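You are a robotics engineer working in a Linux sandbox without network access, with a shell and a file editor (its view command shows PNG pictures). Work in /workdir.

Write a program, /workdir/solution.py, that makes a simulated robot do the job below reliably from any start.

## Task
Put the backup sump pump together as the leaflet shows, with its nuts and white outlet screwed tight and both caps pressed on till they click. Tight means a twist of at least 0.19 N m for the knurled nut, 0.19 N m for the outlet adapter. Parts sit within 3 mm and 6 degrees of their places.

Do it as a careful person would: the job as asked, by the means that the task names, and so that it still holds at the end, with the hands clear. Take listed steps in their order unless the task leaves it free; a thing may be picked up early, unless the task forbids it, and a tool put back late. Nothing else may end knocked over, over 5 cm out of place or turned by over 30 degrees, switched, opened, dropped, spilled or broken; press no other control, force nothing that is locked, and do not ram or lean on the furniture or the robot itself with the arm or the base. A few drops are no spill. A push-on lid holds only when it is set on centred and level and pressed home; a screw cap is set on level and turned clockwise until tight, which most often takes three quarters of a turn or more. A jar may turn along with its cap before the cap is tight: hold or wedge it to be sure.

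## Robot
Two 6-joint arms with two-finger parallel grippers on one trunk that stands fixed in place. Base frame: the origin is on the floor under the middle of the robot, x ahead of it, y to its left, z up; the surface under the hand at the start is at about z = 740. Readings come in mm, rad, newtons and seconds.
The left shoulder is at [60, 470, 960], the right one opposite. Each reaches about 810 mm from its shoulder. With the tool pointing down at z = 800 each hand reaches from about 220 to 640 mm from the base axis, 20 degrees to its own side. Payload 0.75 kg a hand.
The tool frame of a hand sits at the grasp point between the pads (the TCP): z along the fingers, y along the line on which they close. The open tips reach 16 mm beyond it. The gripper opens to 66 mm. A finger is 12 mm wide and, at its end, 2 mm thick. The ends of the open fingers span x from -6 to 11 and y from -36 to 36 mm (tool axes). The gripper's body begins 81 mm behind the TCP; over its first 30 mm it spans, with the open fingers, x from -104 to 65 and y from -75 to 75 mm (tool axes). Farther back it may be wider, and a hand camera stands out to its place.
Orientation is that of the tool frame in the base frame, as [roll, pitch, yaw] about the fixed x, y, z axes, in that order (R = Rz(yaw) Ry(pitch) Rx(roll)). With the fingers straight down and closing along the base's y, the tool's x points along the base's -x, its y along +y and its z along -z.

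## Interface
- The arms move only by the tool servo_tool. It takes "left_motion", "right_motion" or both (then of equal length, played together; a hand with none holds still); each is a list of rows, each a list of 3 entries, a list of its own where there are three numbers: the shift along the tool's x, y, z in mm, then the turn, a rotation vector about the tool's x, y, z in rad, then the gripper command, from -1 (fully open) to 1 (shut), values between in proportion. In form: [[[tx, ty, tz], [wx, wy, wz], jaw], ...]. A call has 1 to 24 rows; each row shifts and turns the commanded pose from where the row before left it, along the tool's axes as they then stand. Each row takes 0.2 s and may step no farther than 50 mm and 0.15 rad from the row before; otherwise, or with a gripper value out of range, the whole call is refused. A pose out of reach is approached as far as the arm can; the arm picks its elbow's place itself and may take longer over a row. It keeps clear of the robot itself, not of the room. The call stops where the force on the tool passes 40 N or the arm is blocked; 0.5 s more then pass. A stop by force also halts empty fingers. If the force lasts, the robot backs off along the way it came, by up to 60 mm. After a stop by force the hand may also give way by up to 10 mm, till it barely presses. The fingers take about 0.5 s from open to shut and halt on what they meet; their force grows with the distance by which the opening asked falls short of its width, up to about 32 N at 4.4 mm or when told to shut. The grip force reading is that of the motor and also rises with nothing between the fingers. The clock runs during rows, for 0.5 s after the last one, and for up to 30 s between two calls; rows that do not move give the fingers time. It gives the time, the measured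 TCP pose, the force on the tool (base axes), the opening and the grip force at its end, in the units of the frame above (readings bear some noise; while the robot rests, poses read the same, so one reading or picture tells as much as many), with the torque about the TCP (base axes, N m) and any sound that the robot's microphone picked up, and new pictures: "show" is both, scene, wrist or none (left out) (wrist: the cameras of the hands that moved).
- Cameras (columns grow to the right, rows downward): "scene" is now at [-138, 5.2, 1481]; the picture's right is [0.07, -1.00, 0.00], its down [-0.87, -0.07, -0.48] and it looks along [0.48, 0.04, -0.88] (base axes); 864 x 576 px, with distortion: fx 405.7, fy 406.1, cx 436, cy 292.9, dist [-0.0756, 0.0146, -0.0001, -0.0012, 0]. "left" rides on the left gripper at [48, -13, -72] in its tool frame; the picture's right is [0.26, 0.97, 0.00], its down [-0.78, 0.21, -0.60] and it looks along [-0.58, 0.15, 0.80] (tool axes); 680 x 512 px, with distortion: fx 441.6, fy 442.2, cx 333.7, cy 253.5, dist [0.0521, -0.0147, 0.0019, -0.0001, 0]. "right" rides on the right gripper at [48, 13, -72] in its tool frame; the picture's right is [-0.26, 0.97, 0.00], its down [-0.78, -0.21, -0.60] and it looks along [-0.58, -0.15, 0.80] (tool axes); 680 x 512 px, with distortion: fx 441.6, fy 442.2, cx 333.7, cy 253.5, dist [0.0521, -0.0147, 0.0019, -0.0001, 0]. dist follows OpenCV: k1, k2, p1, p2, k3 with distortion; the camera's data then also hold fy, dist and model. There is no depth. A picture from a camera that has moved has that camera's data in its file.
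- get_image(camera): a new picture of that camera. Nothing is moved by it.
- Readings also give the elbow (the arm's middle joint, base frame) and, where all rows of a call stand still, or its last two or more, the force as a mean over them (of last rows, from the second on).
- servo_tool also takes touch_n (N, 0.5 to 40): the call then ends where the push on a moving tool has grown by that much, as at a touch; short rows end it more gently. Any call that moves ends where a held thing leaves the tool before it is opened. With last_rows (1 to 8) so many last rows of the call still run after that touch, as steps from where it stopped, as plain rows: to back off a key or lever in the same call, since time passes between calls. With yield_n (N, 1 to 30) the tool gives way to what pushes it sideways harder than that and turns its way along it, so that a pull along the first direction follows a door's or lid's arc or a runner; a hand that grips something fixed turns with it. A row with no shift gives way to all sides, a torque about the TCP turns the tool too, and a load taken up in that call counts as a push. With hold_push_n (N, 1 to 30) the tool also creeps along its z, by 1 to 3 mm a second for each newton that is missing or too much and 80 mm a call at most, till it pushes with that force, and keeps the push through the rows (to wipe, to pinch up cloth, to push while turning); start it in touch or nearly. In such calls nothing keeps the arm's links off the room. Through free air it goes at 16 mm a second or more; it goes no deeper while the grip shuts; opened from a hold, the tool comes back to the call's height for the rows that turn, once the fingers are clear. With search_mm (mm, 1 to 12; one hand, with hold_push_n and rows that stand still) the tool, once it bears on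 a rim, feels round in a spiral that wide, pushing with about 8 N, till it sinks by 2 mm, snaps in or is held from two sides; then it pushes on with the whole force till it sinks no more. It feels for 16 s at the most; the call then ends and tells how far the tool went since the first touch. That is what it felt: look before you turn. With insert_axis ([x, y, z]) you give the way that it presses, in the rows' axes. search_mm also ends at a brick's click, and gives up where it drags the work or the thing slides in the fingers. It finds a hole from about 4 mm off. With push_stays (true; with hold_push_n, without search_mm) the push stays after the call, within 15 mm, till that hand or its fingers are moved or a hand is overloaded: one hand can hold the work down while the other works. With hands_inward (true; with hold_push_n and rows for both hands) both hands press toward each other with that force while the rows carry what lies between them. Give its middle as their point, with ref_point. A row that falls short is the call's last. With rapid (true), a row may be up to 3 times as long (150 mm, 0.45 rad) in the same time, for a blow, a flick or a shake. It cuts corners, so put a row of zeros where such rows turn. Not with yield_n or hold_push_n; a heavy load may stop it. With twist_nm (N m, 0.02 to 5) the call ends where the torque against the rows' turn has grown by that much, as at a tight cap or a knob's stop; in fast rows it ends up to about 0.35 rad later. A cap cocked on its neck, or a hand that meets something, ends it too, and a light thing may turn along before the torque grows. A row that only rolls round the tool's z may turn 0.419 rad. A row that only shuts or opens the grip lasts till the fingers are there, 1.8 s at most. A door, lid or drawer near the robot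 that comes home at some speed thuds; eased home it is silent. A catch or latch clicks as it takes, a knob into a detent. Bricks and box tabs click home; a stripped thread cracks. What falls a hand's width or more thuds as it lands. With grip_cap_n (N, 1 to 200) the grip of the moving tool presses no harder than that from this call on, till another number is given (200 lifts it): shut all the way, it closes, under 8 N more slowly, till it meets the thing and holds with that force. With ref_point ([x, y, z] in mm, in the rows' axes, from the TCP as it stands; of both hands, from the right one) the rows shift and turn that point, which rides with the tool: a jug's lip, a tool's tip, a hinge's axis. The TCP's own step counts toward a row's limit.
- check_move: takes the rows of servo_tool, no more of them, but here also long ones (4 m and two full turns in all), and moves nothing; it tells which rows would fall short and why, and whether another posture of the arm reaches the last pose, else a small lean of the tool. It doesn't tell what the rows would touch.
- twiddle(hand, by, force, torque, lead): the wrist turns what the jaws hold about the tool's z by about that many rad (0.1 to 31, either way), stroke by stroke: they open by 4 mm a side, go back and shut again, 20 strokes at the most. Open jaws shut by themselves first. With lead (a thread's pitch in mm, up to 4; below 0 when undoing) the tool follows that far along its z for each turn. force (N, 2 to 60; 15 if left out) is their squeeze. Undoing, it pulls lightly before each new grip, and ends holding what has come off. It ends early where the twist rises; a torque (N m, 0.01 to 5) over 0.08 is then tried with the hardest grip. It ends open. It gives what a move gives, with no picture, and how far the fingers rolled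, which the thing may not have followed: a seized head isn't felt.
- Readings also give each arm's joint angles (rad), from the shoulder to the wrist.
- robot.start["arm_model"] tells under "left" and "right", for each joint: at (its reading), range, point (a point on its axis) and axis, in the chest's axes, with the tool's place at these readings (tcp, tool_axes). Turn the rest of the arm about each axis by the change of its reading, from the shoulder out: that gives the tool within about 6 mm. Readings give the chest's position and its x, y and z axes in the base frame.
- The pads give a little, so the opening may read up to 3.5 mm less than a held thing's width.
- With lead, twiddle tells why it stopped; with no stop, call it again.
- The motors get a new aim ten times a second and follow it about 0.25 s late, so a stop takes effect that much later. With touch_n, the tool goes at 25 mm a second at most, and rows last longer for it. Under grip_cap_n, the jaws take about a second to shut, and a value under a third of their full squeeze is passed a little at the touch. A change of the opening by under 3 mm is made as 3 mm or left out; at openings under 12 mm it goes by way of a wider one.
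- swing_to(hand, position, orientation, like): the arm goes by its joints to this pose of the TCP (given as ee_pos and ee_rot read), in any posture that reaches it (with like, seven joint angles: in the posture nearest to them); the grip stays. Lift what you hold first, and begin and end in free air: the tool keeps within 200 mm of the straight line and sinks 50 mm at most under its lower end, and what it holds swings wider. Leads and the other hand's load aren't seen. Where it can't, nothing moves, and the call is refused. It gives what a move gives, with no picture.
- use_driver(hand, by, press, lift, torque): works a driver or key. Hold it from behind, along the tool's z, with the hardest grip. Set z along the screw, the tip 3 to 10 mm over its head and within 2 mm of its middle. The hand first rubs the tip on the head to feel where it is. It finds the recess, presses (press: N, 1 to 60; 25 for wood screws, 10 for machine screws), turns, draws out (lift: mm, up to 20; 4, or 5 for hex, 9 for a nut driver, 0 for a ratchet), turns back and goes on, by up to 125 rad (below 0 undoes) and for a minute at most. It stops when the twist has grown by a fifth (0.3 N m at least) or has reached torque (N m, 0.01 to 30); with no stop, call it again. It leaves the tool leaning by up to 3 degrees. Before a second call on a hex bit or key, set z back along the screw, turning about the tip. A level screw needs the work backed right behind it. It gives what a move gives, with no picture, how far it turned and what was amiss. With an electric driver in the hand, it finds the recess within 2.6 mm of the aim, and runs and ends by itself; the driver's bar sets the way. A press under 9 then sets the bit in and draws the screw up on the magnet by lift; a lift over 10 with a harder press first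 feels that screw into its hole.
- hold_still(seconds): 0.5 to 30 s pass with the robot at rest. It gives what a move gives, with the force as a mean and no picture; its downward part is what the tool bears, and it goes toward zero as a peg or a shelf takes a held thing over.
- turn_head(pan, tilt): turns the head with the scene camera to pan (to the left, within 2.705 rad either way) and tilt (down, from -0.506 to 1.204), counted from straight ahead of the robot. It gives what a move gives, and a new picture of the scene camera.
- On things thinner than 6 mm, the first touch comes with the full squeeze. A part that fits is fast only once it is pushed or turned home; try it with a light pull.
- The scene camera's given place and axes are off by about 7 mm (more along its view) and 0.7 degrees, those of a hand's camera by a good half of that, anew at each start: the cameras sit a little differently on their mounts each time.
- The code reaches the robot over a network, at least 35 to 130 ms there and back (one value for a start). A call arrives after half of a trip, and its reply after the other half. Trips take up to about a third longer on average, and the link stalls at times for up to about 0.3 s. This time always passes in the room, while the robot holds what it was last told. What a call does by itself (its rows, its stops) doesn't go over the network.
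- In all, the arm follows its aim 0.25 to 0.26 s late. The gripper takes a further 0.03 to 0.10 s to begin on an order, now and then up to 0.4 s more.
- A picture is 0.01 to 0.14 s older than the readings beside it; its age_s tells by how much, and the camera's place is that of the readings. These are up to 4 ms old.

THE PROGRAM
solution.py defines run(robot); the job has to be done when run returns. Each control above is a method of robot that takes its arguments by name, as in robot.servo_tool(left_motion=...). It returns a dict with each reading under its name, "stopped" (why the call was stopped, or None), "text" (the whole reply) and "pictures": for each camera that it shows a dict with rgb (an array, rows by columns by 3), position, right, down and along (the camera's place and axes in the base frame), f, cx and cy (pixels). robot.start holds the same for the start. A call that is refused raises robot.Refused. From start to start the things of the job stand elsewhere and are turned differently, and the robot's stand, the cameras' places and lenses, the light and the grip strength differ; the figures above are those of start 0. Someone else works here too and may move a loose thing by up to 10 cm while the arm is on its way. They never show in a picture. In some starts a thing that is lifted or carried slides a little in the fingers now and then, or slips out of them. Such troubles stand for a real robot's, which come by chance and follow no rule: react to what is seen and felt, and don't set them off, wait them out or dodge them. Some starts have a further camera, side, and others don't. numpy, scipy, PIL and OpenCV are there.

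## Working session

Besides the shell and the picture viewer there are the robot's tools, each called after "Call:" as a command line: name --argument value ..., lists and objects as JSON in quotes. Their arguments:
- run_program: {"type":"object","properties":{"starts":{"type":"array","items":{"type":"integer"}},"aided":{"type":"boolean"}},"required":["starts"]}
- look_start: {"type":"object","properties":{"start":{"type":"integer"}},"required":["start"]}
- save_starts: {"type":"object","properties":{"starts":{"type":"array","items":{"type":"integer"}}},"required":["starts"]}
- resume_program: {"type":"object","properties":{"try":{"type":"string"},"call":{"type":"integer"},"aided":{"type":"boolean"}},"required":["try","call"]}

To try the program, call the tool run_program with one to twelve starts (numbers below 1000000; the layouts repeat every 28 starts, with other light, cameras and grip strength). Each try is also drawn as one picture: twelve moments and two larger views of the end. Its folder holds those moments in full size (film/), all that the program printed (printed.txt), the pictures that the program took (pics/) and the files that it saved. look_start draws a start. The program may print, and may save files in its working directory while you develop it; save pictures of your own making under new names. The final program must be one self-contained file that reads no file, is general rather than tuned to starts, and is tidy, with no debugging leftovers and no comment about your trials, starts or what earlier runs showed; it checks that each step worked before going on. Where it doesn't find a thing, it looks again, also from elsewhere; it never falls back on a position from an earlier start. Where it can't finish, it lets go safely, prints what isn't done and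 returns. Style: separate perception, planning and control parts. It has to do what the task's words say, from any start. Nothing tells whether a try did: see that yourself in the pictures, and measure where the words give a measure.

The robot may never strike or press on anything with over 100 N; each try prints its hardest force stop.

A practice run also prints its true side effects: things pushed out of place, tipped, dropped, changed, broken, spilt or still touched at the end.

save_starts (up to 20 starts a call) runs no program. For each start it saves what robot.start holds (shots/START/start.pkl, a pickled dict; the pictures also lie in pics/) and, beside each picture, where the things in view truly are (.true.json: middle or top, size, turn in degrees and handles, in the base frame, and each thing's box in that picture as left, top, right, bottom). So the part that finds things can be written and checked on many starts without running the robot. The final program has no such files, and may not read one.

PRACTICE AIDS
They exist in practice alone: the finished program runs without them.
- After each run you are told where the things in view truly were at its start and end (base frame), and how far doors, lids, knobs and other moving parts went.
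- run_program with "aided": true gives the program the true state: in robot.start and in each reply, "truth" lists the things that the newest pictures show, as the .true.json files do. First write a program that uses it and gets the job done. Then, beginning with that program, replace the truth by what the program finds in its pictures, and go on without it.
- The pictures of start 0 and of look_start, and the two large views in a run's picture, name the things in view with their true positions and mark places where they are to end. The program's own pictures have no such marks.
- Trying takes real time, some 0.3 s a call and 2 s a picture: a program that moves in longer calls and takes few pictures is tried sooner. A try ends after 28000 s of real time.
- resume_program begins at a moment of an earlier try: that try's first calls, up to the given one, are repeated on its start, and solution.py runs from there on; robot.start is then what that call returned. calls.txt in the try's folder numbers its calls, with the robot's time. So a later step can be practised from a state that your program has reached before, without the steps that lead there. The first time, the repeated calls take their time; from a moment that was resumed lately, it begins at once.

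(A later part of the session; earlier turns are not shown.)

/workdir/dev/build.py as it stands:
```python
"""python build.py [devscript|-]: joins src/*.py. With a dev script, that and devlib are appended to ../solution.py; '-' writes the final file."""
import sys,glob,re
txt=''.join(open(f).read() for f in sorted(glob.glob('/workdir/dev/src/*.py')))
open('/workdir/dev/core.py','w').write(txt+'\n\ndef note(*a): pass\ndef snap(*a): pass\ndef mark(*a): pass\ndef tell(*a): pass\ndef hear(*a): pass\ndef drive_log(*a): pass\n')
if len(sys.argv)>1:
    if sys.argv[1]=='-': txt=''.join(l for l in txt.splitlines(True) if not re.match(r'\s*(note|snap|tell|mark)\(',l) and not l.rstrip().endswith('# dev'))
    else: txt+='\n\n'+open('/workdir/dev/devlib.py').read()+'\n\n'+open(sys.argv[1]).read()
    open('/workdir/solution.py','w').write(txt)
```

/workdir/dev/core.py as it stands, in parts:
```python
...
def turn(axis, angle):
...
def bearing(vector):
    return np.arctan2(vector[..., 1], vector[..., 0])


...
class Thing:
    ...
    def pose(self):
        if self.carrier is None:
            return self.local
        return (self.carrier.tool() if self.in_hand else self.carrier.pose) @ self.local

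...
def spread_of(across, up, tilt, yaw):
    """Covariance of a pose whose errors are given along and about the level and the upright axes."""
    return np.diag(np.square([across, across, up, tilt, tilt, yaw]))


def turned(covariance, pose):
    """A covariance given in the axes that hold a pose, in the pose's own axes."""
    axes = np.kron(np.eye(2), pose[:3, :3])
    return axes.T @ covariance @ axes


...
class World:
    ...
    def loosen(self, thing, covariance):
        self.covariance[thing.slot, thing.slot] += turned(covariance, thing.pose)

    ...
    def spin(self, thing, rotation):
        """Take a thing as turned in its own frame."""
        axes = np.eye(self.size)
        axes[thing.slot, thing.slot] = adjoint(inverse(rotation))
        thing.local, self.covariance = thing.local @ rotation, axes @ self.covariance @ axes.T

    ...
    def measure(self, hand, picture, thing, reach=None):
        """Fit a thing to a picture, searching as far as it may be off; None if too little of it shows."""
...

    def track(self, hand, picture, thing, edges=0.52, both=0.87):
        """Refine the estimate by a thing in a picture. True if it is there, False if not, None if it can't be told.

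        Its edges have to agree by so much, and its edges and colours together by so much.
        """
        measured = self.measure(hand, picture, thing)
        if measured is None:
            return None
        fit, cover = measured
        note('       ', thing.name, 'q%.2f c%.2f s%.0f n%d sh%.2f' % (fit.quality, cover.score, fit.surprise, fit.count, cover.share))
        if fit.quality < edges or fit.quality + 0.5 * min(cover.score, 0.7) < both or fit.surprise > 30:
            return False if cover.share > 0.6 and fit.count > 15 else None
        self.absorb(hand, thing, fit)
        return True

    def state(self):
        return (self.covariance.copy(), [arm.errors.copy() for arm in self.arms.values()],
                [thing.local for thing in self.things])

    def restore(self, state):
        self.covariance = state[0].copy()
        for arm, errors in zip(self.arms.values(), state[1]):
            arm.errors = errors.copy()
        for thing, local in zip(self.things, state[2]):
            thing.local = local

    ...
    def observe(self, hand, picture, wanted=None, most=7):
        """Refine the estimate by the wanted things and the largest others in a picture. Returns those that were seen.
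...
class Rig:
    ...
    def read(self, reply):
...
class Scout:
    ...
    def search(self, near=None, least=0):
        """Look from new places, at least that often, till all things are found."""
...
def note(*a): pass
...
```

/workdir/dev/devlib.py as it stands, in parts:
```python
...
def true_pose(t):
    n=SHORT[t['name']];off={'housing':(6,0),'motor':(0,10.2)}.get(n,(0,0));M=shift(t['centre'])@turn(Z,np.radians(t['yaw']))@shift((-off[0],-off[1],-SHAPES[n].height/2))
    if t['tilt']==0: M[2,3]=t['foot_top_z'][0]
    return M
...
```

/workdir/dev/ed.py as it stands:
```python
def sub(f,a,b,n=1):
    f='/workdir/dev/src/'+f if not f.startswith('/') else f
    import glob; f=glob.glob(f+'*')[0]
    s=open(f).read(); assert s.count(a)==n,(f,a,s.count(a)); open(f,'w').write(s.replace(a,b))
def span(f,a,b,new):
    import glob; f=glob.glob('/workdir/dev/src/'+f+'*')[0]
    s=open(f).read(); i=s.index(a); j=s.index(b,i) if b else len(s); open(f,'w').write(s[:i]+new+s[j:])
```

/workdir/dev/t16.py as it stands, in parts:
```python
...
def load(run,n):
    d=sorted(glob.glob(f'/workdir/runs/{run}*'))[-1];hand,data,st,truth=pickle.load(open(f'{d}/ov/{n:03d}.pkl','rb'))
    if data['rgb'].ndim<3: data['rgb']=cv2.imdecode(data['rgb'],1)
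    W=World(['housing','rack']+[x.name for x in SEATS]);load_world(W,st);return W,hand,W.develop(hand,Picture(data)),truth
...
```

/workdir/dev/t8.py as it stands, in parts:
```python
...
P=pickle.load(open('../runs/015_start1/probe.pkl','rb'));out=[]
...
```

```bash
cd /workdir/dev; cat src/70_skills.py
```

```text
# ======================================================================================
# Control: looking and handling
# ======================================================================================

class Scout:
    """Moves the hands about and keeps the world's estimate true to their pictures."""

    def __init__(self, robot):
        self.world = World(['housing', 'rack'] + [seat.name for seat in SEATS])
        self.housing, self.arms = self.world['housing'], self.world.arms
        self.rig, self.bench = Rig(robot, self.world), Bench()

    def space(self, *but, other=None):
        return Space(self.world, self.bench, but, other=other)

    def held(self, hand):
        return next((thing for thing in self.world.known() if thing.carrier is self.arms[hand]), None)

    def travel(self, hand, tool, show=False):
        arm, thing = self.arms[hand], self.held(hand)
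        if self.rig.drives[hand].adrift:
            self.rig.anchor(hand)
        spheres = hand_spheres(hand, max(arm.width, self.rig.drives[hand].opening))
        if thing:
            spheres = np.vstack([spheres, part_spheres(thing.shape, thing.local)])
        for _ in range(8):
            path = plan_path(self.space(other=OTHER[hand]), arm, within_reach(arm, tool), spheres)
            if self.rig.follow(hand, path, still=2 * show, show=show):
                return
            if not self.rig.stopped_by_friction(hand):
                break
        raise Setback(f'the {hand} arm was stopped on its way', arm.tool()[:3, 3])

    def rise(self, hand, height, **options):
        goal = lift(height) @ self.arms[hand].tool()
        for _ in range(4):
            if self.rig.glide(hand, goal, **options) or not self.rig.stopped_by_friction(hand):
                break

    def park(self, hand):
        place = np.array([250, 370 * SIDE[hand], 1040])
        if norm(self.arms[hand].tool()[:3, 3] - place) > 40:
            self.travel(hand, shift(place) @ pointing(bearing(place - SHOULDER[hand]), 0))

    def make_way(self, hand):
        self.park(OTHER[hand])

    def settle(self, hand, goal, point, tolerance):
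        """Nudge the tool till a point that rides on it is where the goal has it."""
        for _ in range(3):
            miss = spot(self.arms[hand].tool(), point) - spot(goal, point)
            note('  settle', miss)
            if norm(miss * (1, 1, 0.4)) < tolerance:
                break
            self.rig.glide(hand, goal)

    def look(self, hand, *wanted):
        """Refine the estimate by a new picture. Returns the wanted things that it does not bear out."""
        picture = self.world.develop(hand, self.rig.picture(hand))
        mark(self, hand, picture)
        seen = self.world.observe(hand, picture, wanted)
        unseen = [thing for thing in wanted if thing not in seen and not self.world.regain(hand, picture, thing)]
        snap(self, hand, picture, seen, [thing for thing in wanted if thing not in seen and thing not in unseen])
        return unseen

    def expect(self, hand, *wanted):
        for thing in self.look(hand, *wanted):
            place = thing.place
            if thing.loose and thing.upset:
                self.world.lose(thing)
            thing.upset = thing.upset or thing.loose
            raise Setback(f'the {thing.name} is not seen where it should be', place)

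    def study(self, hand, picture, least=0.0):
        """Go over a picture for what has gone from its place and for what is still to be found. Returns what is found."""
        world = self.world
        mark(self, hand, picture)
        seen = world.observe(hand, world.develop(hand, picture))
        for thing in world.known():
            if thing.misses >= 2 and not (thing.fixed or thing.in_hand or world.regain(hand, picture, thing)):
                note('lost', thing.name)
                world.lose(thing)
        found = find_missing(world, self.bench, hand, picture, least)
        seen.update(found)
        if world['motor'] in seen and world['motor'].carrier is None:
            turn_motor_by_pins(world, hand, picture, world['motor'])
        snap(self, hand, picture, seen)
        return found

    def view_from(self, hand, tool):
        self.make_way(hand)
        self.rig.drives[hand].opening = OPEN
        self.travel(hand, tool, show=True)
        return self.rig.picture(hand)

    def inspect(self, thing):
        """Tell from close by how a part rests, which may not show from afar."""
        hand, tool = close_view(self.space(thing), thing, [hand for hand in SIDE if not self.held(hand)])
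        if hand is None:
            return
        picture, place = self.view_from(hand, tool), thing.middle
        self.world.lose(thing)
        mark(self, hand, picture)
        seen = self.world.observe(hand, self.world.develop(hand, picture))
        if not find_on_bench(self.world, self.bench, hand, picture, thing, place):
            thing.decoys.append(place)
        snap(self, hand, picture, seen | {thing})
        note('  inspected', thing.name, thing.known and (thing.middle, np.degrees(tilt_of(thing.pose)), np.degrees(bearing(thing.pose[:3, 2]))))

    def survey(self):
        """Learn how the cameras sit and how the arms err, and find the bench top and all the parts."""
        shots = []
        for hand in SIDE:
            self.rig.anchor(hand)
            self.park(hand)
        for hand, arm in self.arms.items():
            pictures = []
            for (x, y), *way in FIRST_VIEWS:
                self.travel(hand, viewing(hand, np.array([x, y * SIDE[hand], TABLE]), *way), show=True)
                pictures.append(self.rig.picture(hand))
                shots.append((hand, arm.joints, pictures[-1]))
            arm.mount, arm.window = fit_mount(hand, pictures[:4]), pictures[-1]
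            self.park(hand)
        for least in (15, 0):
            for hand, joints, picture in shots:
                self.world.moved(hand, joints, OPEN)
                self.study(hand, picture, least)
                if not least:
                    self.bench.add(self.world, hand, picture)
        self.rig.read(self.rig.reply)
        self.bench.update(self.world)
        self.search(least=3)
        self.world['rack'].fixed = True

    def search(self, near=None, least=0):
        """Look from new places, at least that often, till all things are found."""
        last = None
        for count in range(28):
            missing = [thing for thing in self.world.things if thing.local is None]
            if not missing and count >= least:
                return
            for thing in missing if count in (8, 18) else ():
                thing.upset, thing.decoys, self.bench.searched[:] = True, [], 0
            interest = self.bench.interest(near)
            views = {hand: best_view(self.space(), hand, arm.window, interest) for hand, arm in self.arms.items()
                     if not self.held(hand)}
            last = hand = max(views, key=lambda hand: views[hand][0] * (1.4 if hand == last else 1))
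            note('search', [thing.name for thing in missing], hand, views[hand][0], views[hand][1][:3, 3])
            picture = self.view_from(hand, views[hand][1])
            found = self.study(hand, picture)
            self.bench.add(self.world, hand, picture)
            self.bench.update(self.world)
            for thing in found:
                if thing.upset and thing.loose and len(thing.rests) > 1:
                    self.inspect(thing)
        raise DeadEnd('not found: ' + ', '.join(thing.name for thing in missing))


class Handler(Scout):
    """Picks parts up, sets them down, passes them from hand to hand, and drags the housing."""

    def depth_of(self, thing, hold):
        """How far below a part's top the fingertips are in a hold."""
        up = thing.pose[2, :3] if thing.carrier is None else UP
        return ((thing.shape.hull - spot(hold, PAD_TIP)) @ up).max()

    def reach_for(self, hand, thing, hold):
        """Bring the open fingers round a part along their own line, looking on the way."""
        above = min(self.depth_of(thing, hold), 28 if thing.name == 'housing' else np.inf)
        self.rig.drives[hand].opening = GRIPS[thing.name].opening
        self.travel(hand, thing.pose @ hold @ lift(-above - 45), show=True)
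        for back, step in ((above + 8, 12), (0, 7)):
            self.expect(hand, thing)
            if not back:
                self.settle(hand, thing.pose @ hold @ lift(-above - 8), PAD_TIP, 2.5)
            if not self.rig.glide(hand, thing.pose @ hold @ lift(-back), step, still=1, show=True):
                raise Setback(f'the fingers met something on their way to the {thing.name}', thing.place)
        self.look(hand, thing)
        self.settle(hand, thing.pose @ hold, PAD_TIP, 1.3)

    def pinch(self, hand, thing):
        grip = GRIPS[thing.name]
        self.rig.play(hand, opening=0)
        thing.upset = thing.name != 'housing'
        note('  shut', thing.name, self.arms[hand].width, self.rig.reply[hand + '_finger_force'])
        if not grip.fits(self.arms[hand].width):
            self.rig.play(hand, opening=grip.opening)
            raise Setback(f'the fingers did not get the {thing.name}', thing.place)

    def take(self, hand, thing, hold):
        """Shut the fingers on a part, which they centre between them."""
        self.reach_for(hand, thing, hold)
        self.pinch(hand, thing)
        tool = self.arms[hand].tool()
        aside = (inverse(tool) @ thing.pose @ hold)[1, 3]
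        self.world.put(thing, shift(-aside * tool[:3, 1]) @ thing.pose, spread_of(0.1, 0.1, 0.002, 0.02), self.arms[hand])
        self.world.let_slide(thing, SLIDING)

    def check_hold(self, hand, thing, *others, hidden=False):
        """Look at a held part, which may have slid in the fingers or out of them. One that may be hidden need only be felt."""
        if not GRIPS[thing.name].fits(self.arms[hand].width):
            raise Setback(f'the {thing.name} is not in the hand', thing.place)
        self.world.let_slide(thing)
        for unseen in self.look(hand, thing, *others):
            if not hidden and (unseen is thing or unseen.misses):
                raise Setback(f'the {unseen.name} is not seen where it should be', unseen.place)

    def take_weight(self, hand, thing):
        """Let the arm bear a heavy part, after sliding it nearer if the shoulder could not lift it from where it stands."""
        arm, drive, mass = self.arms[hand], self.rig.drives[hand], GRIPS[thing.name].mass
        offset = plan_slide(self.space(), arm, thing)
        goal = shift(offset) @ arm.tool()
        drive.bear(mass / 2)
        for _ in range(4):
            note('  slide', offset, 'torque', shoulder_torque(arm.joints, mass), 'left', goal[:3, 3] - arm.tool()[:3, 3])
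            if norm((goal - arm.tool())[:2, 3]) < 12:
                break
            self.rig.glide(hand, goal, 6, free=False, still=1)
        drive.bear(mass)

    def pick(self, hand, thing, hold):
        self.make_way(hand)
        self.take(hand, thing, hold)
        if GRIPS[thing.name].mass:
            self.take_weight(hand, thing)
        self.rise(hand, 40, step=10, still=1, show=True)
        self.check_hold(hand, thing)
        note('  in hand', to_twist(thing.local @ hold) * (1, 1, 1, 57, 57, 57))

    def let_go(self, hand, thing, pose, covariance, carrier=None):
        """Open the fingers, take the part as left at a pose, and rise to look at it."""
        self.rig.play(hand, opening=min(self.arms[hand].width + 10, OPEN))
        self.rig.drives[hand].bear(0.0)
        self.world.put(thing, pose, covariance, carrier)
        self.rise(hand, self.depth_of(thing, inverse(pose) @ self.arms[hand].tool()) + 12, still=1, show=True)
        self.expect(hand, thing)

    def set_down(self, hand, thing, site):
        spin = best_spin(self.space(), hand, thing, site, 40)
        if spin is None:
            raise Setback(f'the {thing.name} cannot be set down as it is held')
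        self.travel(hand, lift(35) @ site @ spin @ inverse(thing.local), show=True)
        self.world.let_slide(thing)
        self.look(hand, thing)
        self.rig.glide(hand, lift(-1.5) @ site @ spin @ inverse(thing.local), 6, free=False)
        self.let_go(hand, thing, thing.at_rest(thing.pose), spread_of(4.0, 0.4, 0.01, 0.08) if lies(site) else spread_of(2.0, 0.3, 0.003, 0.03))

    def shift_part(self, thing, leg):
        self.pick(leg.hand, thing, leg.hold)
        self.set_down(leg.hand, thing, leg.site)

    def hand_over(self, giver, thing, to_go):
        """Pass a part to the other hand in the air."""
        taker = OTHER[giver]
        cost, pose, hold = plan_meeting(self.space(), thing, giver, inverse(thing.local), to_go)
        note('  meeting', cost, pose is not None and (pose[:3, 3], np.degrees(tilt_of(pose)), np.degrees(np.pi - tilt_of(hold))))
        if np.isinf(cost):
            raise Setback(f'the {thing.name} cannot be passed on as it is held')
        self.make_way(giver)
        self.travel(giver, pose @ inverse(thing.local), show=True)
        self.check_hold(giver, thing)
        self.take(taker, thing, hold)
        self.rig.play(giver, opening=GRIPS[thing.name].width + 12)
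        self.rig.glide(giver, self.arms[giver].tool() @ lift(-65))
        self.park(giver)
        self.check_hold(taker, thing)
        note('  in hand', to_twist(thing.local @ hold) * (1, 1, 1, 57, 57, 57))

    def tug(self, hand, direction):
        """Draw the pinched housing a little way, by the wrist and the waist alone: the other joints' friction would stop the call."""
        rig, arm, drive = self.rig, self.arms[hand], self.rig.drives[hand]
        joints, start = arm.joints, spot(arm.tool(), PAD_TIP)
        motion, used, stroke = tip_motion(joints), [0, 3, 4, 5], np.zeros(6)
        demands = np.array([motion[0], motion[1], motion[5], heading(joints[0]) @ motion[3:]])
        stroke[used] = np.linalg.solve(demands[:, used], np.r_[40 * direction[:2], 0, 0])
        force = np.where(stroke == 0, *[drive.bias_for(joints, pull * direction + 9 * UP) for pull in (4, 9)])
        rig.play(hand, [drive.at_ease(joints) + gone * stroke + share * force
                        for gone, share in ((0, 0.4), (0, 0.8), (0.2, 1), (0.4, 1), (0.6, 1), (0.8, 1), (1, 1))], still=1)
        rig.ease(hand)
        gone = (spot(arm.tool(), PAD_TIP) - start) * (1, 1, 0)
        rig.play(hand, opening=GRIPS['housing'].opening, show=True)
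        self.world.put(self.housing, shift(gone) @ self.housing.pose, spread_of(5, 0.3, 0.003, 0.08))
        self.expect(hand, self.housing)
        note('  tug', hand, np.degrees(bearing(direction)), 'gone', gone, 'now', self.housing.place, np.degrees(bearing(self.housing.pose[:3, 0])))

    def draw_near(self):
        """Drag the housing to where the hands can work on it, moving aside the parts that are in its way."""
        at_wall, hold, stuck = None, None, []
        for _ in range(30):
            tugs, blockers = plan_drag(self.world, self.bench, stuck)
            note('drag plan', [(hand[0], int(np.degrees(bearing(direction)))) for hand, direction, _ in tugs], [thing.name for thing in blockers])
            hand, direction, _ = tugs[0] if tugs and not blockers else (None,) * 3
            last, hold = hold, hand and plan_tug(self.space(), hand, direction, hold if hand == at_wall else None)
            if at_wall and (hand != at_wall or hold is None or norm(spot(hold, PAD_TIP) - spot(last, PAD_TIP)) > 25
                            or hold[:3, 1] @ last[:3, 1] < 0.9):
                self.rise(at_wall, 45)
                at_wall = None
            if blockers:
                leg = plan_clearing(self.world, self.bench, blockers[0], tugs)
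                if np.isinf(leg.cost):
                    stuck.append(blockers[0])
                else:
                    self.shift_part(blockers[0], leg)
                continue
            if hold is None:
                return
            if at_wall:
                self.rig.glide(hand, self.housing.pose @ hold, 7, still=1)
            else:
                self.make_way(hand)
                self.reach_for(hand, self.housing, hold)
            at_wall = hand
            self.pinch(hand, self.housing)
            self.tug(hand, direction)
        raise Setback('the housing does not come within reach')
```

```bash
cd /workdir/dev; cat src/80_job.py; cat t16.py; cat t44.py
```

```text
# ======================================================================================
# Control: putting the pump together
# ======================================================================================

SNUG_TWIST, TIGHT_TWIST, SURE_TWIST = 0.15, 0.215, 0.29
FINE_TURN, SHORT_TURN = 0.12, 0.42
FEELING = np.vstack([np.zeros((2, 2)), 2.0 * heading(np.radians([0, 180, 120, 300, 240, 60]))[:, :2]])


class Fitter(Handler):
    """Seats the parts, screws them tight and presses them on."""

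    def site(self, seat):
        return self.world[seat.base].pose @ shift(seat.place)

    def offset(self, thing, seat):
        """Where a part's foot is, seen from its seat."""
        return spot(inverse(self.site(seat)), thing.place)

    def fetch(self, thing, seat):
        """Get a part into a hand that can bring it to its seat. Returns that hand."""
        leg = None
        self.empty_hands(but=thing)
        for _ in range(14):
            space, goal, rise = self.space(), self.site(seat) @ lift(seat.release), seat.entry + 25 - seat.release
            if not thing.in_hand:
                leg = plan_route(space, thing, goal, rise)
                hindrance = leg.cost > (60 if thing.fallen else 21) and find_hindrance(self.world, self.bench, thing, goal, rise, leg.cost)
                if hindrance:
                    self.remove(hindrance, thing)
                elif np.isinf(leg.cost):
                    raise Setback(f'no way is found to bring the {thing.name} to its place', thing.place)
                else:
                    self.pick(leg.hand, thing, leg.hold)
                continue
            hand = thing.carrier.hand
            if leg and leg.to == 'bench':
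                self.set_down(hand, thing, leg.site)
            elif (not leg or leg.to == 'goal') and best_spin(space, hand, thing, goal, rise) is not None:
                return hand
            elif thing.name in IN_RACK or leg and leg.to == 'hand':
                self.hand_over(hand, thing, delivery_costs(space, thing, goal, rise))
            else:
                self.set_aside(hand, thing)
            leg = None
        raise Setback(f'the {thing.name} does not get nearer to its place')

    def remove(self, hindrance, thing):
        """Move a part that keeps the fingers from another. One that can't stand by itself is laid down."""
        reserved = [(SHAPES['motor'], shift((*thing.middle[:2], TABLE)))]
        if hindrance.name in IN_RACK and not hindrance.fallen:
            seat = next(seat for seat in SEATS if seat.name == hindrance.name)
            to_go = delivery_costs(self.space(), hindrance, self.site(seat), seat.entry + 25)
            leg = plan_righting(Space(self.world, self.bench, extra=reserved), hindrance, to_go, lay=True)
        else:
            leg = plan_removal(self.world, self.bench, hindrance, reserved, np.argmin(reach_to(hindrance.place)))
        if np.isinf(leg.cost):
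            raise Setback(f'the {hindrance.name} cannot be taken away from the {thing.name}', thing.place)
        self.shift_part(hindrance, leg)

    def empty_hands(self, but=None):
        """Put away what the hands still hold after a setback."""
        for hand in SIDE:
            thing = self.held(hand)
            if thing and thing is not but:
                self.set_aside(hand, thing)

    def set_aside(self, hand, thing):
        """Put a held part down on a near free spot: upright if it stands by itself and the hold allows, or else on its side."""
        space = self.space()
        spots = free_spots(space, thing, lambda points: norm(points - thing.place) + reach_to(points).max(0), 20)
        upright, lying = [site @ turn(Z, bearing(thing.pose[:3, 0])) for site in spots], lying_sites(space, thing, spots[:8])
        for site in lying + upright if thing.name in IN_RACK else upright + lying:
            if best_spin(space, hand, thing, site, 40) is not None:
                return self.set_down(hand, thing, site)
        raise Setback(f'there is no room to put the {thing.name} down')

    def holding_at(self, thing, seat, spin, height, aside=(0.0, 0.0)):
        """The tool pose that has a held part this high over its seat."""
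        return self.site(seat) @ shift((*aside, height)) @ spin @ inverse(thing.local)

    def lower(self, hand, thing, seat, tool, step, entered=False):
        """Move a held part down against whatever it meets. Returns how high over its seat it is then seen.

        One that has entered its seat is not drawn out again just because it hardly shows there.
        """
        self.rig.glide(hand, tool, step, free=False, still=1, show=True)
        self.world.let_slide(thing, YIELDING)
        self.check_hold(hand, thing, hidden=entered)
        note('  lowered', self.offset(thing, seat), 'tilt', np.degrees(tilt_of(thing.pose)), self.rig.reply[hand + '_ft_force'])
        tell(self, thing.name, seat.base)
        return self.offset(thing, seat)[2]

    def insert(self, hand, thing, seat):
        """Bring a held part down into its seat, trying a little to each side if it meets a rim, and leave it there."""
        spin = best_spin(self.space(), hand, thing, self.site(seat) @ lift(seat.release), seat.entry + 25 - seat.release)
        goal, depth = partial(self.holding_at, thing, seat, spin), max(seat.entry - 9, seat.release - 2)
        self.make_way(hand)
        self.travel(hand, goal(seat.entry + 35), show=True)
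        self.check_hold(hand, thing, self.world[seat.base].with_carriers()[-1])
        thing.haunt = (self.world[seat.base], seat.place)
        for aside in FEELING:
            for height in (14, 4):
                self.rig.glide(hand, goal(seat.entry + height, aside), 8, still=1, show=True)
                self.check_hold(hand, thing)
                note('  at', self.offset(thing, seat), 'tilt', np.degrees(tilt_of(thing.pose)), aside)
            self.settle(hand, goal(seat.entry + 3, aside), thing.local[:3, 3], 0.9)
            height = self.lower(hand, thing, seat, goal(depth, aside), 4)
            if height < max(seat.entry - 3.5, seat.release + 1):
                break
        else:
            raise Setback(f'the {thing.name} does not go in', thing.place)
        if depth > seat.release - 2:
            self.lower(hand, thing, seat, goal(seat.release - 2), 6, entered=True)
        self.leave(hand, thing, seat, spin)

    def leave(self, hand, thing, seat, spin):
        """Press a held part that has entered its seat home, unless it is to be screwed, and let it go."""
        base = self.world[seat.base]
        if seat.clicks:
            self.press(hand, 24)
        for force in () if seat.clicks or seat.pitch else (12, 20, 28):
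            if self.offset(thing, seat)[2] > seat.release + 1.5:
                self.press(hand, force, show=True)
                self.world.let_slide(thing, SLIDING)
                self.check_hold(hand, thing, hidden=True)
                note('  pressed', force, self.offset(thing, seat))
        height = self.offset(thing, seat)[2]
        height = height if seat.pitch or height > seat.release + 2 else 0
        self.let_go(hand, thing, self.site(seat) @ lift(height) @ spin, spread_of(0.5, 1.2 + 0.4 * seat.release, 0.02, 0.02), base)
        if seat.pitch and abs(self.offset(thing, seat)[2] - seat.release) < 2:
            self.world.put(thing, self.site(seat) @ lift(seat.release), spread_of(0.3, 0.05, 0.01, 0.02), base)
        note('  rests', self.offset(thing, seat), 'tilt', np.degrees(tilt_of(thing.pose)))
        tell(self, thing.name, seat.base)

    def press(self, hand, most, show=False):
        """Push down harder and harder, till something clicks or the force is the most that is given."""
        rig, arm, drive = self.rig, self.arms[hand], self.rig.drives[hand]
        clicks, bias = rig.clicks, drive.bias_for(arm.joints, -UP)
        aim = arm.joints - drive.lag(arm.joints, np.clip(bias * drive.STIFFNESS * 10, -1, 1))
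        for force in np.linspace(0, most, 1 + most // 4)[1:]:
            done = rig.play(hand, [aim + bias * push for push in (force - 2, force)], still=1)
            note('  press', force, 'F', rig.reply[hand + '_ft_force'], 'tip', spot(arm.tool(), PAD_TIP), 'w', arm.width, 'clicks', rig.clicks - clicks)
            if not done or rig.clicks > clicks:
                break
        rig.ease(hand, show=show)

    def press_again(self, thing, seat):
        """Take a new hold on a part that sits too high on its seat, and press it down without lifting it."""
        leg = plan_leg(self.space(), thing, delivery_costs(self.space(thing), thing, self.site(seat), 40))
        if np.isinf(leg.cost):
            raise Setback(f'the fingers have no room to press on the {thing.name}')
        spin = turn(Z, bearing((inverse(self.site(seat)) @ thing.pose)[:3, 0]))
        self.make_way(leg.hand)
        self.take(leg.hand, thing, leg.hold)
        self.lower(leg.hand, thing, seat, self.holding_at(thing, seat, spin, -2), 4, entered=True)
        self.leave(leg.hand, thing, seat, spin)

    def push_home(self, thing):
        """Press a part that sits on its seat down with the shut fingertips."""
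        hand, hold = plan_push(self.space(thing), thing)
        if hand is None:
            raise Setback(f'the fingers have no room to press on the {thing.name}')
        self.make_way(hand)
        self.rig.drives[hand].opening = 30
        self.travel(hand, lift(35) @ thing.pose @ hold, show=True)
        self.expect(hand, thing)
        self.rig.glide(hand, lift(10) @ thing.pose @ hold, 8, still=1, show=True)
        self.expect(hand, thing)
        self.rig.play(hand, opening=0)
        self.settle(hand, lift(6) @ thing.pose @ hold, PAD_TIP, 1.0)
        self.rig.glide(hand, lift(-1) @ thing.pose @ hold, 3, free=False)
        self.press(hand, 48)
        self.rise(hand, 10)
        self.world.loosen(thing, spread_of(0.2, 3.0, 0.01, 0.01))
        self.rise(hand, 20, opening=30, still=1, show=True)
        self.expect(hand, thing)

    def run_down(self, thing, seat):
        """Turn a part down its thread stroke by stroke, in short turns near the end, till it resists."""
        turner = Turner(self, thing, seat)
        for count in range(60):
            near = turner.height() < 0.35 + 0.45 * seat.pitch
            twist = turner.stroke(turner.sweep, SHORT_TURN if near else turner.sweep, SNUG_TWIST)
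            turner.go_back(look=twist > SNUG_TWIST or count % 4 == 3)
            if near and twist > SNUG_TWIST:
                return self.rise(turner.hand, 35)
        raise Setback(f'the {thing.name} does not screw down', thing.place)

    def tighten(self, thing, seat):
        """Turn a part that has been run down, in fine steps, till it withstands the twist that makes it tight."""
        turner = Turner(self, thing, seat)
        for wanted in np.maximum(SURE_TWIST - 0.015 * np.arange(10), TIGHT_TWIST):
            twist = turner.stroke(min(turner.sweep, 6 * FINE_TURN), FINE_TURN, wanted)
            turner.go_back(look=True)
            if twist > wanted:
                self.world.pin(thing, self.offset(thing, seat)[2])
                return self.rise(turner.hand, 35)
        raise Setback(f'the {thing.name} does not get tight')


class Turner:
    """A hand that has been brought round a screw part, to turn it in strokes."""

    def __init__(self, fitter, thing, seat):
        self.fitter, self.rig, self.thing, self.seat, self.grip = fitter, fitter.rig, thing, seat, GRIPS[thing.name]
        _, self.hand, holds = plan_stroke(fitter.space(thing), thing.name, fitter.site(seat) @ lift(2))
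        if self.hand is None:
            raise Setback(f'the fingers have no room to turn the {thing.name}')
        note('  strokes', self.hand, len(holds), np.degrees(np.pi - tilt_of(holds[0])))
        self.arm, self.hold, self.sweep = fitter.arms[self.hand], holds[0], STROKE_STEP * (len(holds) - 1)
        self.top_speed = 0.42 if tilt_of(self.hold) > 3.1 else 0.2
        fitter.make_way(self.hand)
        self.rig.drives[self.hand].opening = self.grip.width + 8
        fitter.travel(self.hand, lift(30) @ self.tool(0.0), show=True)
        fitter.expect(self.hand, thing)
        self.rig.glide(self.hand, self.tool(0.0), 6, still=1, show=True)
        fitter.expect(self.hand, thing)
        fitter.settle(self.hand, self.tool(0.0), PAD_TIP, 1.0)

    def height(self):
        return np.clip(self.fitter.offset(self.thing, self.seat)[2], 0, self.seat.entry)

    def tool(self, angles):
        return self.fitter.site(self.seat) @ lift(self.height()) @ turn(Z, -angles) @ self.hold

    def angle(self):
        """How far along the stroke the hand is."""
        return self.sweep / 2 - wrap(bearing((inverse(self.tool(self.sweep / 2) @ inverse(self.hold)) @ self.arm.tool() @ inverse(self.hold))[:3, 0]))

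    def turn_to(self, end, step, **options):
        start, step = self.angle(), min(step, self.top_speed)
        path = self.arm.readings_for(self.tool(np.linspace(start, end, int(np.ceil(abs(end - start) / step)) + 1)))[0]
        return self.rig.follow(self.hand, path, rapid=step > 0.145, **options)

    def twist(self):
        """The twist in N m with which the part resists."""
        return self.rig.reply[self.hand + '_moment'] @ link_frames(self.arm.joints)[6][:3, :3] @ self.hold[2, :3]

    def stroke(self, length, piece, limit):
        """Shut the fingers and turn them clockwise piece by piece, till the twist passes a limit. Returns the last twist."""
        thing, start = self.thing, self.height()
        for count, end in enumerate(np.linspace(0, length, int(np.ceil(length / piece)) + 1)[1:]):
            done = self.turn_to(end, 0.14 if piece <= SHORT_TURN else self.top_speed, free=False, opening=None if count else 0)
            note('  stroke', 'h', start, 'angle', np.degrees(self.angle()), 'w', self.arm.width, 'twist', self.twist(), 'lag %.2f' % (10.4 * (self.rig.drives[self.hand].aim - self.arm.joints)[5]), 'F', self.rig.reply[self.hand + '_ft_force'], 'off', spot(inverse(self.fitter.site(self.seat)) @ self.arm.tool(), (1.5, 0, 16 - self.grip.depth)))
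            if not done or not self.grip.fits(self.arm.width):
                thing.local = lift(min(0, 0.5 - start)) @ thing.local
                raise Setback(f'the fingers lost the {thing.name} while turning it')
            if self.twist() > limit:
                break
        drop = np.clip(self.seat.pitch * self.angle() / (2 * np.pi), 0, start)
        thing.local = lift(-drop) @ thing.local
        self.fitter.world.loosen(thing, spread_of(0.02, 0.02, 0.002, 0))
        return self.twist()

    def go_back(self, look):
        self.turn_to(0.0, self.top_speed, opening=self.grip.width + 8, show=look)
        if look:
            self.fitter.expect(self.hand, self.thing)
            tell(self.fitter, self.thing.name, 'motor')


class Job(Fitter):
    """Goes through the leaflet step by step, and picks up again after a setback."""

    def __init__(self, robot):
        super().__init__(robot)
        self.parts, self.clicks_before = {}, {}

    def part_for(self, index):
        """The part for a seat: of like parts, the one that is easiest to bring there."""
        if index not in self.parts:
            seat, space = SEATS[index], self.space()
            spare = [thing for thing in self.world.things if thing.name == seat.name and thing not in self.parts.values()]
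            goal, rise = self.site(seat) @ lift(seat.release), seat.entry + 25 - seat.release
            self.parts[index] = spare[0] if len(spare) == 1 else min(spare, key=lambda thing: plan_route(space, thing, goal, rise).cost)
        return self.parts[index]

    def is_on(self, thing, seat):
        """Whether a part has gone into or onto its seat, if not all the way."""
        offset = self.offset(thing, seat)
        deep = offset[2] < (seat.release + 3 if seat.pitch else max(seat.entry - 3, seat.release + 3))
        return thing.carrier is self.world[seat.base] and norm(offset[:2]) < 2.5 and deep

    def is_home(self, thing, seat):
        return self.is_on(thing, seat) and (seat.pitch > 0 or self.offset(thing, seat)[2] < 2.5)

    def fit(self, index):
        seat, thing = SEATS[index], self.part_for(index)
        note('=====', seat.name)
        clicks = self.clicks_before.setdefault(index, self.rig.clicks)
        if not self.is_on(thing, seat):
            self.insert(self.fetch(thing, seat), thing, seat)
        if not self.is_on(thing, seat):
            raise Setback(f'the {thing.name} is not on its seat', thing.place)
        if seat.clicks and (self.rig.clicks == clicks or not self.is_home(thing, seat)):
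            self.push_home(thing)
        elif not self.is_home(thing, seat):
            self.press_again(thing, seat)
        if not self.is_home(thing, seat):
            raise Setback(f'the {thing.name} is not home', thing.place)
        if seat.pitch:
            self.run_down(thing, seat)
        else:
            self.world.pin(thing, self.offset(thing, seat)[2])
        thing.fixed = True

    def fasten(self, index):
        note('===== tighten', SEATS[index].name, index)
        self.tighten(self.parts[index], SEATS[index])

    def back_off(self):
        """Find out what the hands hold, and get them clear."""
        for hand, arm in self.arms.items():
            thing, drive = self.held(hand), self.rig.drives[hand]
            if thing and not GRIPS[thing.name].fits(arm.width):
                self.world.lose(thing)
            if not self.held(hand):
                drive.bear(0.0)
                if drive.opening == 0:
                    self.rig.play(hand, opening=arm.width + 10)
            if arm.tool()[2, 3] < TABLE + 220:
                self.rise(hand, 60)

    def review(self, place=None):
        """Look anew at a place, or else at that of a loose part that has not shown lately, and find what is missing."""
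        doubtful = [thing.place for thing in self.world.known() if thing.loose and thing.misses >= 2]
        for place in doubtful[:1] if place is None else [place]:
            self.bench.searched[:] = 0
            self.search(np.r_[place[:2], TABLE], least=2)
        self.search()

    def persist(self, step, *arguments):
        """Do a step, starting it anew after each setback."""
        setback = None
        for attempt in range(7):
            try:
                if setback:
                    self.back_off()
                if attempt in (3, 5):
                    self.empty_hands()
                if step != self.survey:
                    self.review(setback and setback.place)
                return step(*arguments)
            except Setback as newest:
                note('SETBACK', newest)
                setback = newest
        raise DeadEnd(str(setback))

    def make_room(self):
        self.empty_hands()
        self.draw_near()

    def steps(self):
        """The steps of the job. Like screw parts are all run down first, and then tightened in two rounds."""
        steps = [(self.make_room,)]
        for name, group in itertools.groupby(range(len(SEATS)), lambda index: SEATS[index].name):
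            group = list(group)
            steps += [(self.fit, index) for index in group]
            if SEATS[group[0]].pitch:
                steps += [(self.fasten, index) for index in group[::-1] * min(len(group), 2)]
        return steps

    def withdraw(self):
        """Put down what is held and take the hands out of the way."""
        for step in (self.back_off, self.empty_hands, *(partial(self.park, hand) for hand in SIDE)):
            try:
                step()
            except Setback as setback:
                print(f'While withdrawing: {setback}.')

    def assemble(self):
        steps = [(self.survey,)] + self.steps()
        try:
            while steps:
                self.persist(*steps[0])
                steps.pop(0)
        except Exception as reason:
            left = dict.fromkeys(f'{step.__name__} the {SEATS[index[0]].name}' for step, *index in steps if index)
            print(f'Stopped: {reason}. Not done: {", ".join(left)}.')
        self.withdraw()


def run(robot):
    Job(robot).assemble()
# calibrate a part's model: free fit (no height prior) against the housing in the saved pictures
from vis import *
import core,glob
exec(open('devlib.py').read().split('def dump_world')[1].split('def mark')[0].join(['def dump_world','']))
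def load(run,n):
    d=sorted(glob.glob(f'/workdir/runs/{run}*'))[-1];hand,data,st,truth=pickle.load(open(f'{d}/ov/{n:03d}.pkl','rb'))
    if data['rgb'].ndim<3: data['rgb']=cv2.imdecode(data['rgb'],1)
    W=World(['housing','rack']+[x.name for x in SEATS]);load_world(W,st);return W,hand,W.develop(hand,Picture(data)),truth
if __name__=='__main__':
  for r,h in ((12.3,17),(12.0,17),(11.8,17),(12.0,16.5)):
    SHAPES['nut']=lathe('mirror', (3, 0), (8, 0), (8, 3.9), (r, 3.9), (r, h), 'steel', (3, h), 'dark', (3, 0));o=[]
    for n in (1,4,8,12,16):
        W,hand,pic,T=load('022',n);nut=W.things[6];z=77.7-(n-1)*0.3
        W.put(nut,W['housing'].pose@shift((0,64,z)),spread_of(.3,4,.003,.01),W['housing']);W.observe(hand,pic);o.append(nut.local[:3,3]-(0,64,z))
    print(r,h,*o)
from t16 import *
import re
run,name,a,b=sys.argv[1],sys.argv[2],int(sys.argv[3]),int(sys.argv[4])
log=open('/workdir/runs/%s/log.txt'%run).read().split('\n');L=[l for l in log if not re.match(r'^ *[0-9.]* {7,}',l) and 'REGAINED' not in l]
low={int(re.search(r'pic (\d+)',L[i-1])[1]) for i,l in enumerate(L) if 'lowered' in l and 'pic' in L[i-1]}
D=[load(run,n) for n in range(a,b+1)]
for free,contact in (((0.3,0.08,0.3,0.003,0.01,0.003),)*2,((0.3,0.03,0.3,0.001,0.01,0.001),(0.6,0.03,0.6,0.001,0.04,0.001)),((0.3,0.01,0.3,0.0003,0.02,0.0003),(0.6,0.01,0.6,0.0003,0.06,0.0003)),((0.3,0.08,0.3,0.003,0.02,0.003),(0.6,0.08,0.6,0.003,0.06,0.003))):
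    W=load(run,a)[0];th=[t for t in W.things if t.name==name and t.in_hand][0];E=[]
    for n,(V,hand,pic,T) in zip(range(a,b+1),D):
        for h in SIDE: W.moved(h,V.arms[h].joints,V.arms[h].width)
        W.let_slide(th,contact if n in low else free)
        if th not in W.observe(hand,pic,[th,W['housing']]): W.regain(hand,pic,th)
        t=[t for t in T if SHORT.get(t['name'])==name];H=[t for t in T if t['name']=='pump housing']
        if t and H:
            e=spot(inverse(W['housing'].pose),th.middle)-spot(inverse(true_pose(H[0])),t[0]['centre']);E.append((*e,np.degrees(tilt_of(th.pose)),t[0]['tilt']))
    E=np.array(E);print(free,contact,'mean',E.mean(0),'rms',np.sqrt((E[:,:3]**2).mean(0)));print('  tilt est',E[::2,3],'\n  true    ',E[::2,4])
```

```bash
cd /workdir/dev; W=170 ./lg 046_start10 | grep -n -E "pic (7[0-9]|8[0-4]) |tug|SETBACK|REGAINED" | head -60; grep -n "housing q" ../runs/046_start10/log.txt | awk '{print $4}' | tr '\n' ' ' | head -c 1800; cat lg; sed -n 1,400p src/30_vision.py | grep -n "^def \|^class \|    def "
```

```text
84: 240.5   tug left 166.84 gone [-25.3   6.2   0. ] now [560.8  51.4 740.1] -86.27
88: 248.3   tug left 166.11 gone [-24.8   8.2   0. ] now [536.4  60.7 740.1] -86.11
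92: 255.8   tug left 165.33 gone [-22.1   6.9   0. ] now [515.2  68.2 740.1] -85.97
96: 262.6   tug left 164.56 gone [-22.6   8.    0. ] now [493.  77. 740.] -85.58
118: 303.3   tug left 163.81 gone [-29.8   9.1   0. ] now [464.6  88.  740.2] -87.85
121: 310.1   REGAINED housing
123: 310.1   tug left 162.65 gone [-30.9   6.7   0. ] now [435.8  97.7 740.2] -85.86
125: 332.2   REGAINED housing
135: 342.9   tug right -123.5 gone [-15.3 -16.6   0. ] now [424.2  80.  739.9] -85.4
141: 351.6     pic 70 right seen rack shaft | miss
142: 353.3     pic 71 right seen rack shaft | miss
144: 355.0     pic 72 right seen rack shaft | miss
149: 359.5     pic 73 right seen rack shaft | miss
151: 364.8     pic 74 right seen bumper motor ring shaft | miss housing1
152: 364.8 SETBACK the housing is not seen where it should be
154: 385.0     pic 75 left seen nut motor ring riser float adapter stop nut | miss
156: 393.9     pic 76 left seen ring riser poppet rack rod float adapter stop nut bumper nut housing | miss
158: 413.3     pic 77 right seen bumper ring shaft | miss housing1
159: 413.3 SETBACK the housing is not seen where it should be
161: 435.3     pic 78 left seen nut motor ring riser nut bumper nut | miss
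163: 441.0     pic 79 left seen nut motor ring riser float adapter stop nut | miss housing1
165: 460.1   REGAINED housing
166: 460.1     pic 80 right seen bumper motor ring shaft | miss
167: 462.1     pic 81 right seen ring shaft | miss housing1
169: 463.4     pic 82 right seen ring shaft | miss housing2
174: 467.4     pic 83 right seen ring shaft | miss housing3
178: 468.8     pic 84 right seen ring shaft | miss housing4
198: 509.1   REGAINED housing
258: 589.0   REGAINED motor
828:1408.3   REGAINED bumper
832:1411.6   REGAINED bumper
q0.94 q0.77 q0.78 q0.76 q0.81 q0.91 q0.73 q0.77 q0.77 q0.87 q0.94 q0.77 q0.78 q0.76 q0.79 q0.77 q0.77 q0.67 q0.85 q0.80 q0.74 q0.83 q0.79 q0.71 q0.75 q0.73 q0.76 q0.71 q0.74 q0.82 q0.81 q0.78 q0.60 q0.87 q0.74 q0.68 q0.88 q0.84 q0.79 q0.76 q0.85 q0.86 q0.86 q0.89 q0.95 q0.45 q0.58 q0.73 q0.72 q0.82 q0.56 q0.51 q0.52 q0.52 q0.52 q0.47 q0.46 q0.35 q0.48 q0.53 q0.55 q0.57 q0.39 q0.46 q0.44 q0.40 q0.49 q0.53 q0.54 q0.49 q0.55 q0.44 q0.46 q0.49 q0.41 q0.51 q0.51 q0.60 q0.52 q0.50 q0.42 q0.45 q0.47 q0.42 q0.41 q0.39 q0.45 q0.43 q0.44 q0.43 q0.52 q0.92 q0.89 q0.90 q0.92 q0.76 q0.75 q0.73 q0.74 q0.75 q0.77 q0.92 q0.81 q0.78 q0.86 q0.86 q0.79 q0.87 q0.86 q0.81 q0.86 q0.88 q0.82 q0.87 q0.87 q0.80 q0.82 q0.86 q0.82 q0.84 q0.95 q0.90 q0.87 q1.00 q0.98 q1.00 q0.93 q0.98 q0.56 q0.72 q0.82 q0.45 q0.92 q0.85 q0.83 q0.81 q0.81 q0.94 q0.94 q0.82 q0.92 q0.92 q0.95 q0.88 q0.90 q0.86 q0.82 q0.86 q0.82 q0.92 q0.88 q0.90 q0.89 q0.92 q0.84 q0.84 q0.81 q0.81 c0.82 c0.84 c0.84 c0.84 c0.82 c0.84 c0.88 c0.88 c0.90 c0.89 c0.84 c0.88 c0.89 c0.84 c0.85 c0.82 c0.90 c0.90 c0.90 c0.85 c0.90 c0.90 c0.68 c0.69 c0.70 c0.69 c0.70 c0.71 c0.87 c0.74 c0.71 c0.68 c0.68 c0.74 c0.76 c0.70 c0.71 c0.63 c0.81 c0.72 c0.70 c0.62 c0.57 c0.65 c0.93 c0.92 c0.92 c0.91 c0.90 c0.91 c0.89 c0.89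 c0.92 c0.91 c0.95 c0.92 c0.82 c0.74 c0.73 c0.92 c0.91 c0.93 c0.90 c0.88 c0.92 c0.53 c0.77 c0.62 c0.63 c0.60 #!/bin/bash
# lg [run] : log without the per-fit lines
d=$(ls -d /workdir/runs/${1:-}* | tail -1); grep -v -E '^ *[0-9.]* {7,}' $d/log.txt | cut -c1-${W:-230}
30:def likeness_tables():
42:class Picture:
45:    def __init__(self, data):
58:    def project(self, points):
62:    def rays(self, pixels):
65:    def grid(self, step, low=(0, 0), high=None):
69:    def at(self, layer, pixels):
73:    def mark(self, layer, points, margin):
80:    def hide_fingers(self, mount, width):
90:    def hide_balls(self, centres, radii):
96:    def likeness(self, material):
105:    def find_edges(self, pixels, normals, behind, ahead, reach):
127:def nominal_mount(hand):
132:def fit_mount(hand, pictures):
144:    def mount(error):
147:    def seen(error, what):
158:        def misfit(trial):
165:def cast_scene(scene, rays):
180:def visible_edges(picture, shape, pose, others):
198:def pixel_motion(picture, pose, points, directions):
207:class Cover:
216:def match_colours(picture, shape, pose, others, reach=0.0):
240:    def mean_likeness(points, materials):
255:def match_edges(picture, shape, pose, others, reach=0.0):
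270:class Fit:
280:def fit_edges(picture, shape, pose, prior, others, start=np.zeros(6), reach=6):
307:def twist_for_offset(picture, shape, pose, prior, offset):
```

```bash
cd /workdir/dev; cat > e8.py <<'EOF'
from ed import *
sub('40','''        measured = self.measure(hand, picture, thing)
        if measured is None:
            return None
        fit, cover = measured
''','''        measured = self.measure(hand, picture, thing)
        if measured is None:
            return None
        if thing.name == 'housing' and measured[0].quality < 0.64 and measured[0].count > 40:
            measured = self.try_turns(hand, picture, thing, measured)
        fit, cover = measured
''')
sub('40','''    def track(self, hand''','''    def try_turns(self, hand, picture, thing, measured):
        """A thing whose round faces fit but not the rest may have been turned. Take up a turn that fits clearly better."""
        before = self.state()
        best = max(0.7, measured[0].quality + 0.15), before, measured
        for angle in np.radians([-6, 6, -13, 13, -21, 21, -30, 30]):
            self.spin(thing, turn(Z, angle))
            self.loosen(thing, spread_of(3.0, 0, 0, 0.05))
            trial = self.measure(hand, picture, thing)
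            if trial and trial[0].quality > best[0] and trial[0].count > 0.7 * measured[0].count:
                best = trial[0].quality, self.state(), trial
            self.restore(before)
        self.restore(best[1])
        note('  TURNS', measured[0].quality, best[2][0].quality)
        return best[2]

    def track(self, hand''')
EOF
python e8.py; python build.py; cat > t47.py <<'EOF'
from t16 import *
import sys,time,re
for run in sys.argv[1:]:
    log=open('/workdir/runs/%s/log.txt'%run).read().split('\n');low=False;P=[]
    for l in log:
        m=re.search(r'housing q([\d.]+) c\S+ s\S+ n(\d+)',l)
        if m and float(m[1])<0.64 and int(m[2])>40: low=True
        m=re.search(r'pic (\d+)',l)
        if m:
            if low: P.append(int(m[1]))
            low=False
    print(run,len(P))
    for n in P[:14]:
        try: W,hand,pic,T=load(run,n)
        except Exception as e: print(n,e);continue
        H=[t for t in T if t['name']=='pump housing'];h=W['housing']
        if not h.known: continue
        y0=np.degrees(bearing(h.pose[:3,0]));t0=time.time();m=W.measure(hand,pic,h)
        seen=W.observe(hand,pic,[h])
        print(n,hand,'q %.2f n %d'%(m[0].quality,m[0].count) if m else None,'yaw %.1f -> %.1f'%(y0,np.degrees(bearing(h.pose[:3,0]))),'true',H and round(np.degrees(bearing(true_pose(H[0])[:3,0])),1),h in seen,'%.1fs'%(time.time()-t0))
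EOF
OMP_NUM_THREADS=1 python t47.py 046_start10 046_start5 046_start6 046_start7 046_start20 046_start22 2>&1 | grep -v "^ " | head -90
```

```text
046_start10 22
44 left q 0.61 n 123 yaw -86.7 -> -86.6 true -85.0 True 0.9s
64 left q 0.56 n 300 yaw -85.8 -> -87.9 true -81.0 True 1.3s
65 left q 0.51 n 316 yaw -87.9 -> -78.1 true -76.0 True 1.3s
66 right q 0.47 n 577 yaw -85.9 -> -76.9 true -76.0 True 1.3s
67 right q 0.53 n 544 yaw -85.5 -> -77.1 true -76.0 True 1.3s
68 right q 0.55 n 546 yaw -85.5 -> -77.0 true -76.0 True 1.5s
69 right q 0.57 n 502 yaw -85.6 -> -77.7 true -76.0 True 1.6s
74 right q 0.39 n 405 yaw -85.4 -> -77.9 true -76.0 True 1.3s
75 left q 0.49 n 626 yaw -85.4 -> -77.7 true -76.0 True 1.4s
76 left q 0.55 n 592 yaw -85.4 -> -77.6 true -76.0 True 1.4s
77 right q 0.44 n 398 yaw -85.3 -> -77.8 true -76.0 True 1.2s
78 left q 0.51 n 623 yaw -85.3 -> -77.6 true -76.0 True 1.3s
79 left q 0.50 n 634 yaw -85.3 -> -77.7 true -76.0 True 1.3s
80 right q 0.42 n 397 yaw -85.3 -> -77.8 true -76.0 True 1.3s
046_start5 8
24 left q 0.51 n 385 yaw -91.9 -> -91.9 true -92.0 False 1.2s
25 left q 0.62 n 132 yaw -91.9 -> -91.9 true -92.0 True 0.9s
27 left q 0.51 n 216 yaw -91.9 -> -91.9 true -92.0 False 1.0s
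99 right q 0.46 n 43 yaw -87.5 -> -87.5 true -87.0 False 1.1s
100 right q 0.52 n 49 yaw -87.5 -> -87.5 true -87.0 True 1.1s
104 left q 0.45 n 144 yaw -87.5 -> -84.0 true -87.0 True 1.1s
230 left q 0.59 n 176 yaw -87.5 -> -87.5 true -87.0 True 1.5s
356 right q 0.54 n 114 yaw -87.5 -> -89.0 true -88.0 True 1.0s
046_start6 7
194 left q 0.61 n 52 yaw 91.1 -> 91.1 true 90.0 True 1.5s
212 left q 0.60 n 53 yaw 91.1 -> 91.1 true 90.0 True 1.4s
213 left q 0.50 n 54 yaw 91.1 -> 91.1 true 90.0 True 1.3s
214 left q 0.43 n 53 yaw 91.1 -> 91.1 true 90.0 True 1.4s
215 left q 0.46 n 56 yaw 91.1 -> 91.1 true 90.0 True 1.3s
216 left q 0.39 n 74 yaw 91.1 -> 91.1 true 90.0 True 1.2s
234 right q 0.62 n 133 yaw 91.1 -> 91.1 true 90.0 True 1.2s
046_start7 4
63 left q 0.60 n 120 yaw -88.6 -> -88.6 true -88.0 True 1.1s
64 left q 0.65 n 140 yaw -88.6 -> -88.6 true -88.0 True 1.1s
225 left q 0.42 n 92 yaw -88.4 -> -95.3 true -88.0 True 1.1s
249 left q 0.61 n 59 yaw -88.4 -> -89.8 true -88.0 True 1.3s
046_start20 12
9 right q 0.57 n 201 yaw -94.8 -> -94.8 true -94.0 True 0.8s
19 right q 0.50 n 203 yaw -94.8 -> -94.8 true -94.0 False 0.8s
24 left q 0.39 n 156 yaw -94.8 -> -94.8 true -94.0 False 0.7s
100 left q 0.70 n 89 yaw -86.8 -> -86.8 true -86.0 False 0.8s
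168 left q 0.67 n 84 yaw -86.8 -> -86.8 true -86.0 True 1.3s
169 left q 0.22 n 67 yaw -86.8 -> -86.8 true -86.0 True 1.2s
170 left q 0.44 n 72 yaw -86.8 -> -86.8 true -86.0 True 1.3s
171 left q 0.21 n 76 yaw -86.8 -> -86.8 true -86.0 True 1.5s
173 left q 0.51 n 65 yaw -86.8 -> -86.8 true -86.0 True 1.4s
174 left q 0.41 n 76 yaw -86.8 -> -86.8 true -86.0 True 1.4s
220 right q 0.49 n 137 yaw -86.7 -> -86.7 true -86.0 True 1.2s
245 left q 0.56 n 61 yaw -86.7 -> -86.7 true -86.0 False 0.9s
046_start22 5
36 left q 0.52 n 350 yaw -93.1 -> -93.1 true -93.0 False 1.0s
46 left q 0.48 n 370 yaw -89.8 -> -89.8 true -86.0 False 1.5s
90 left q 0.62 n 222 yaw -78.0 -> -57.0 true -78.0 True 1.0s
139 left q 0.45 n 145 yaw -78.0 -> -74.9 true -78.0 True 1.0s
140 left q 0.51 n 47 yaw -78.0 -> -78.0 true -78.0 False 0.8s
```

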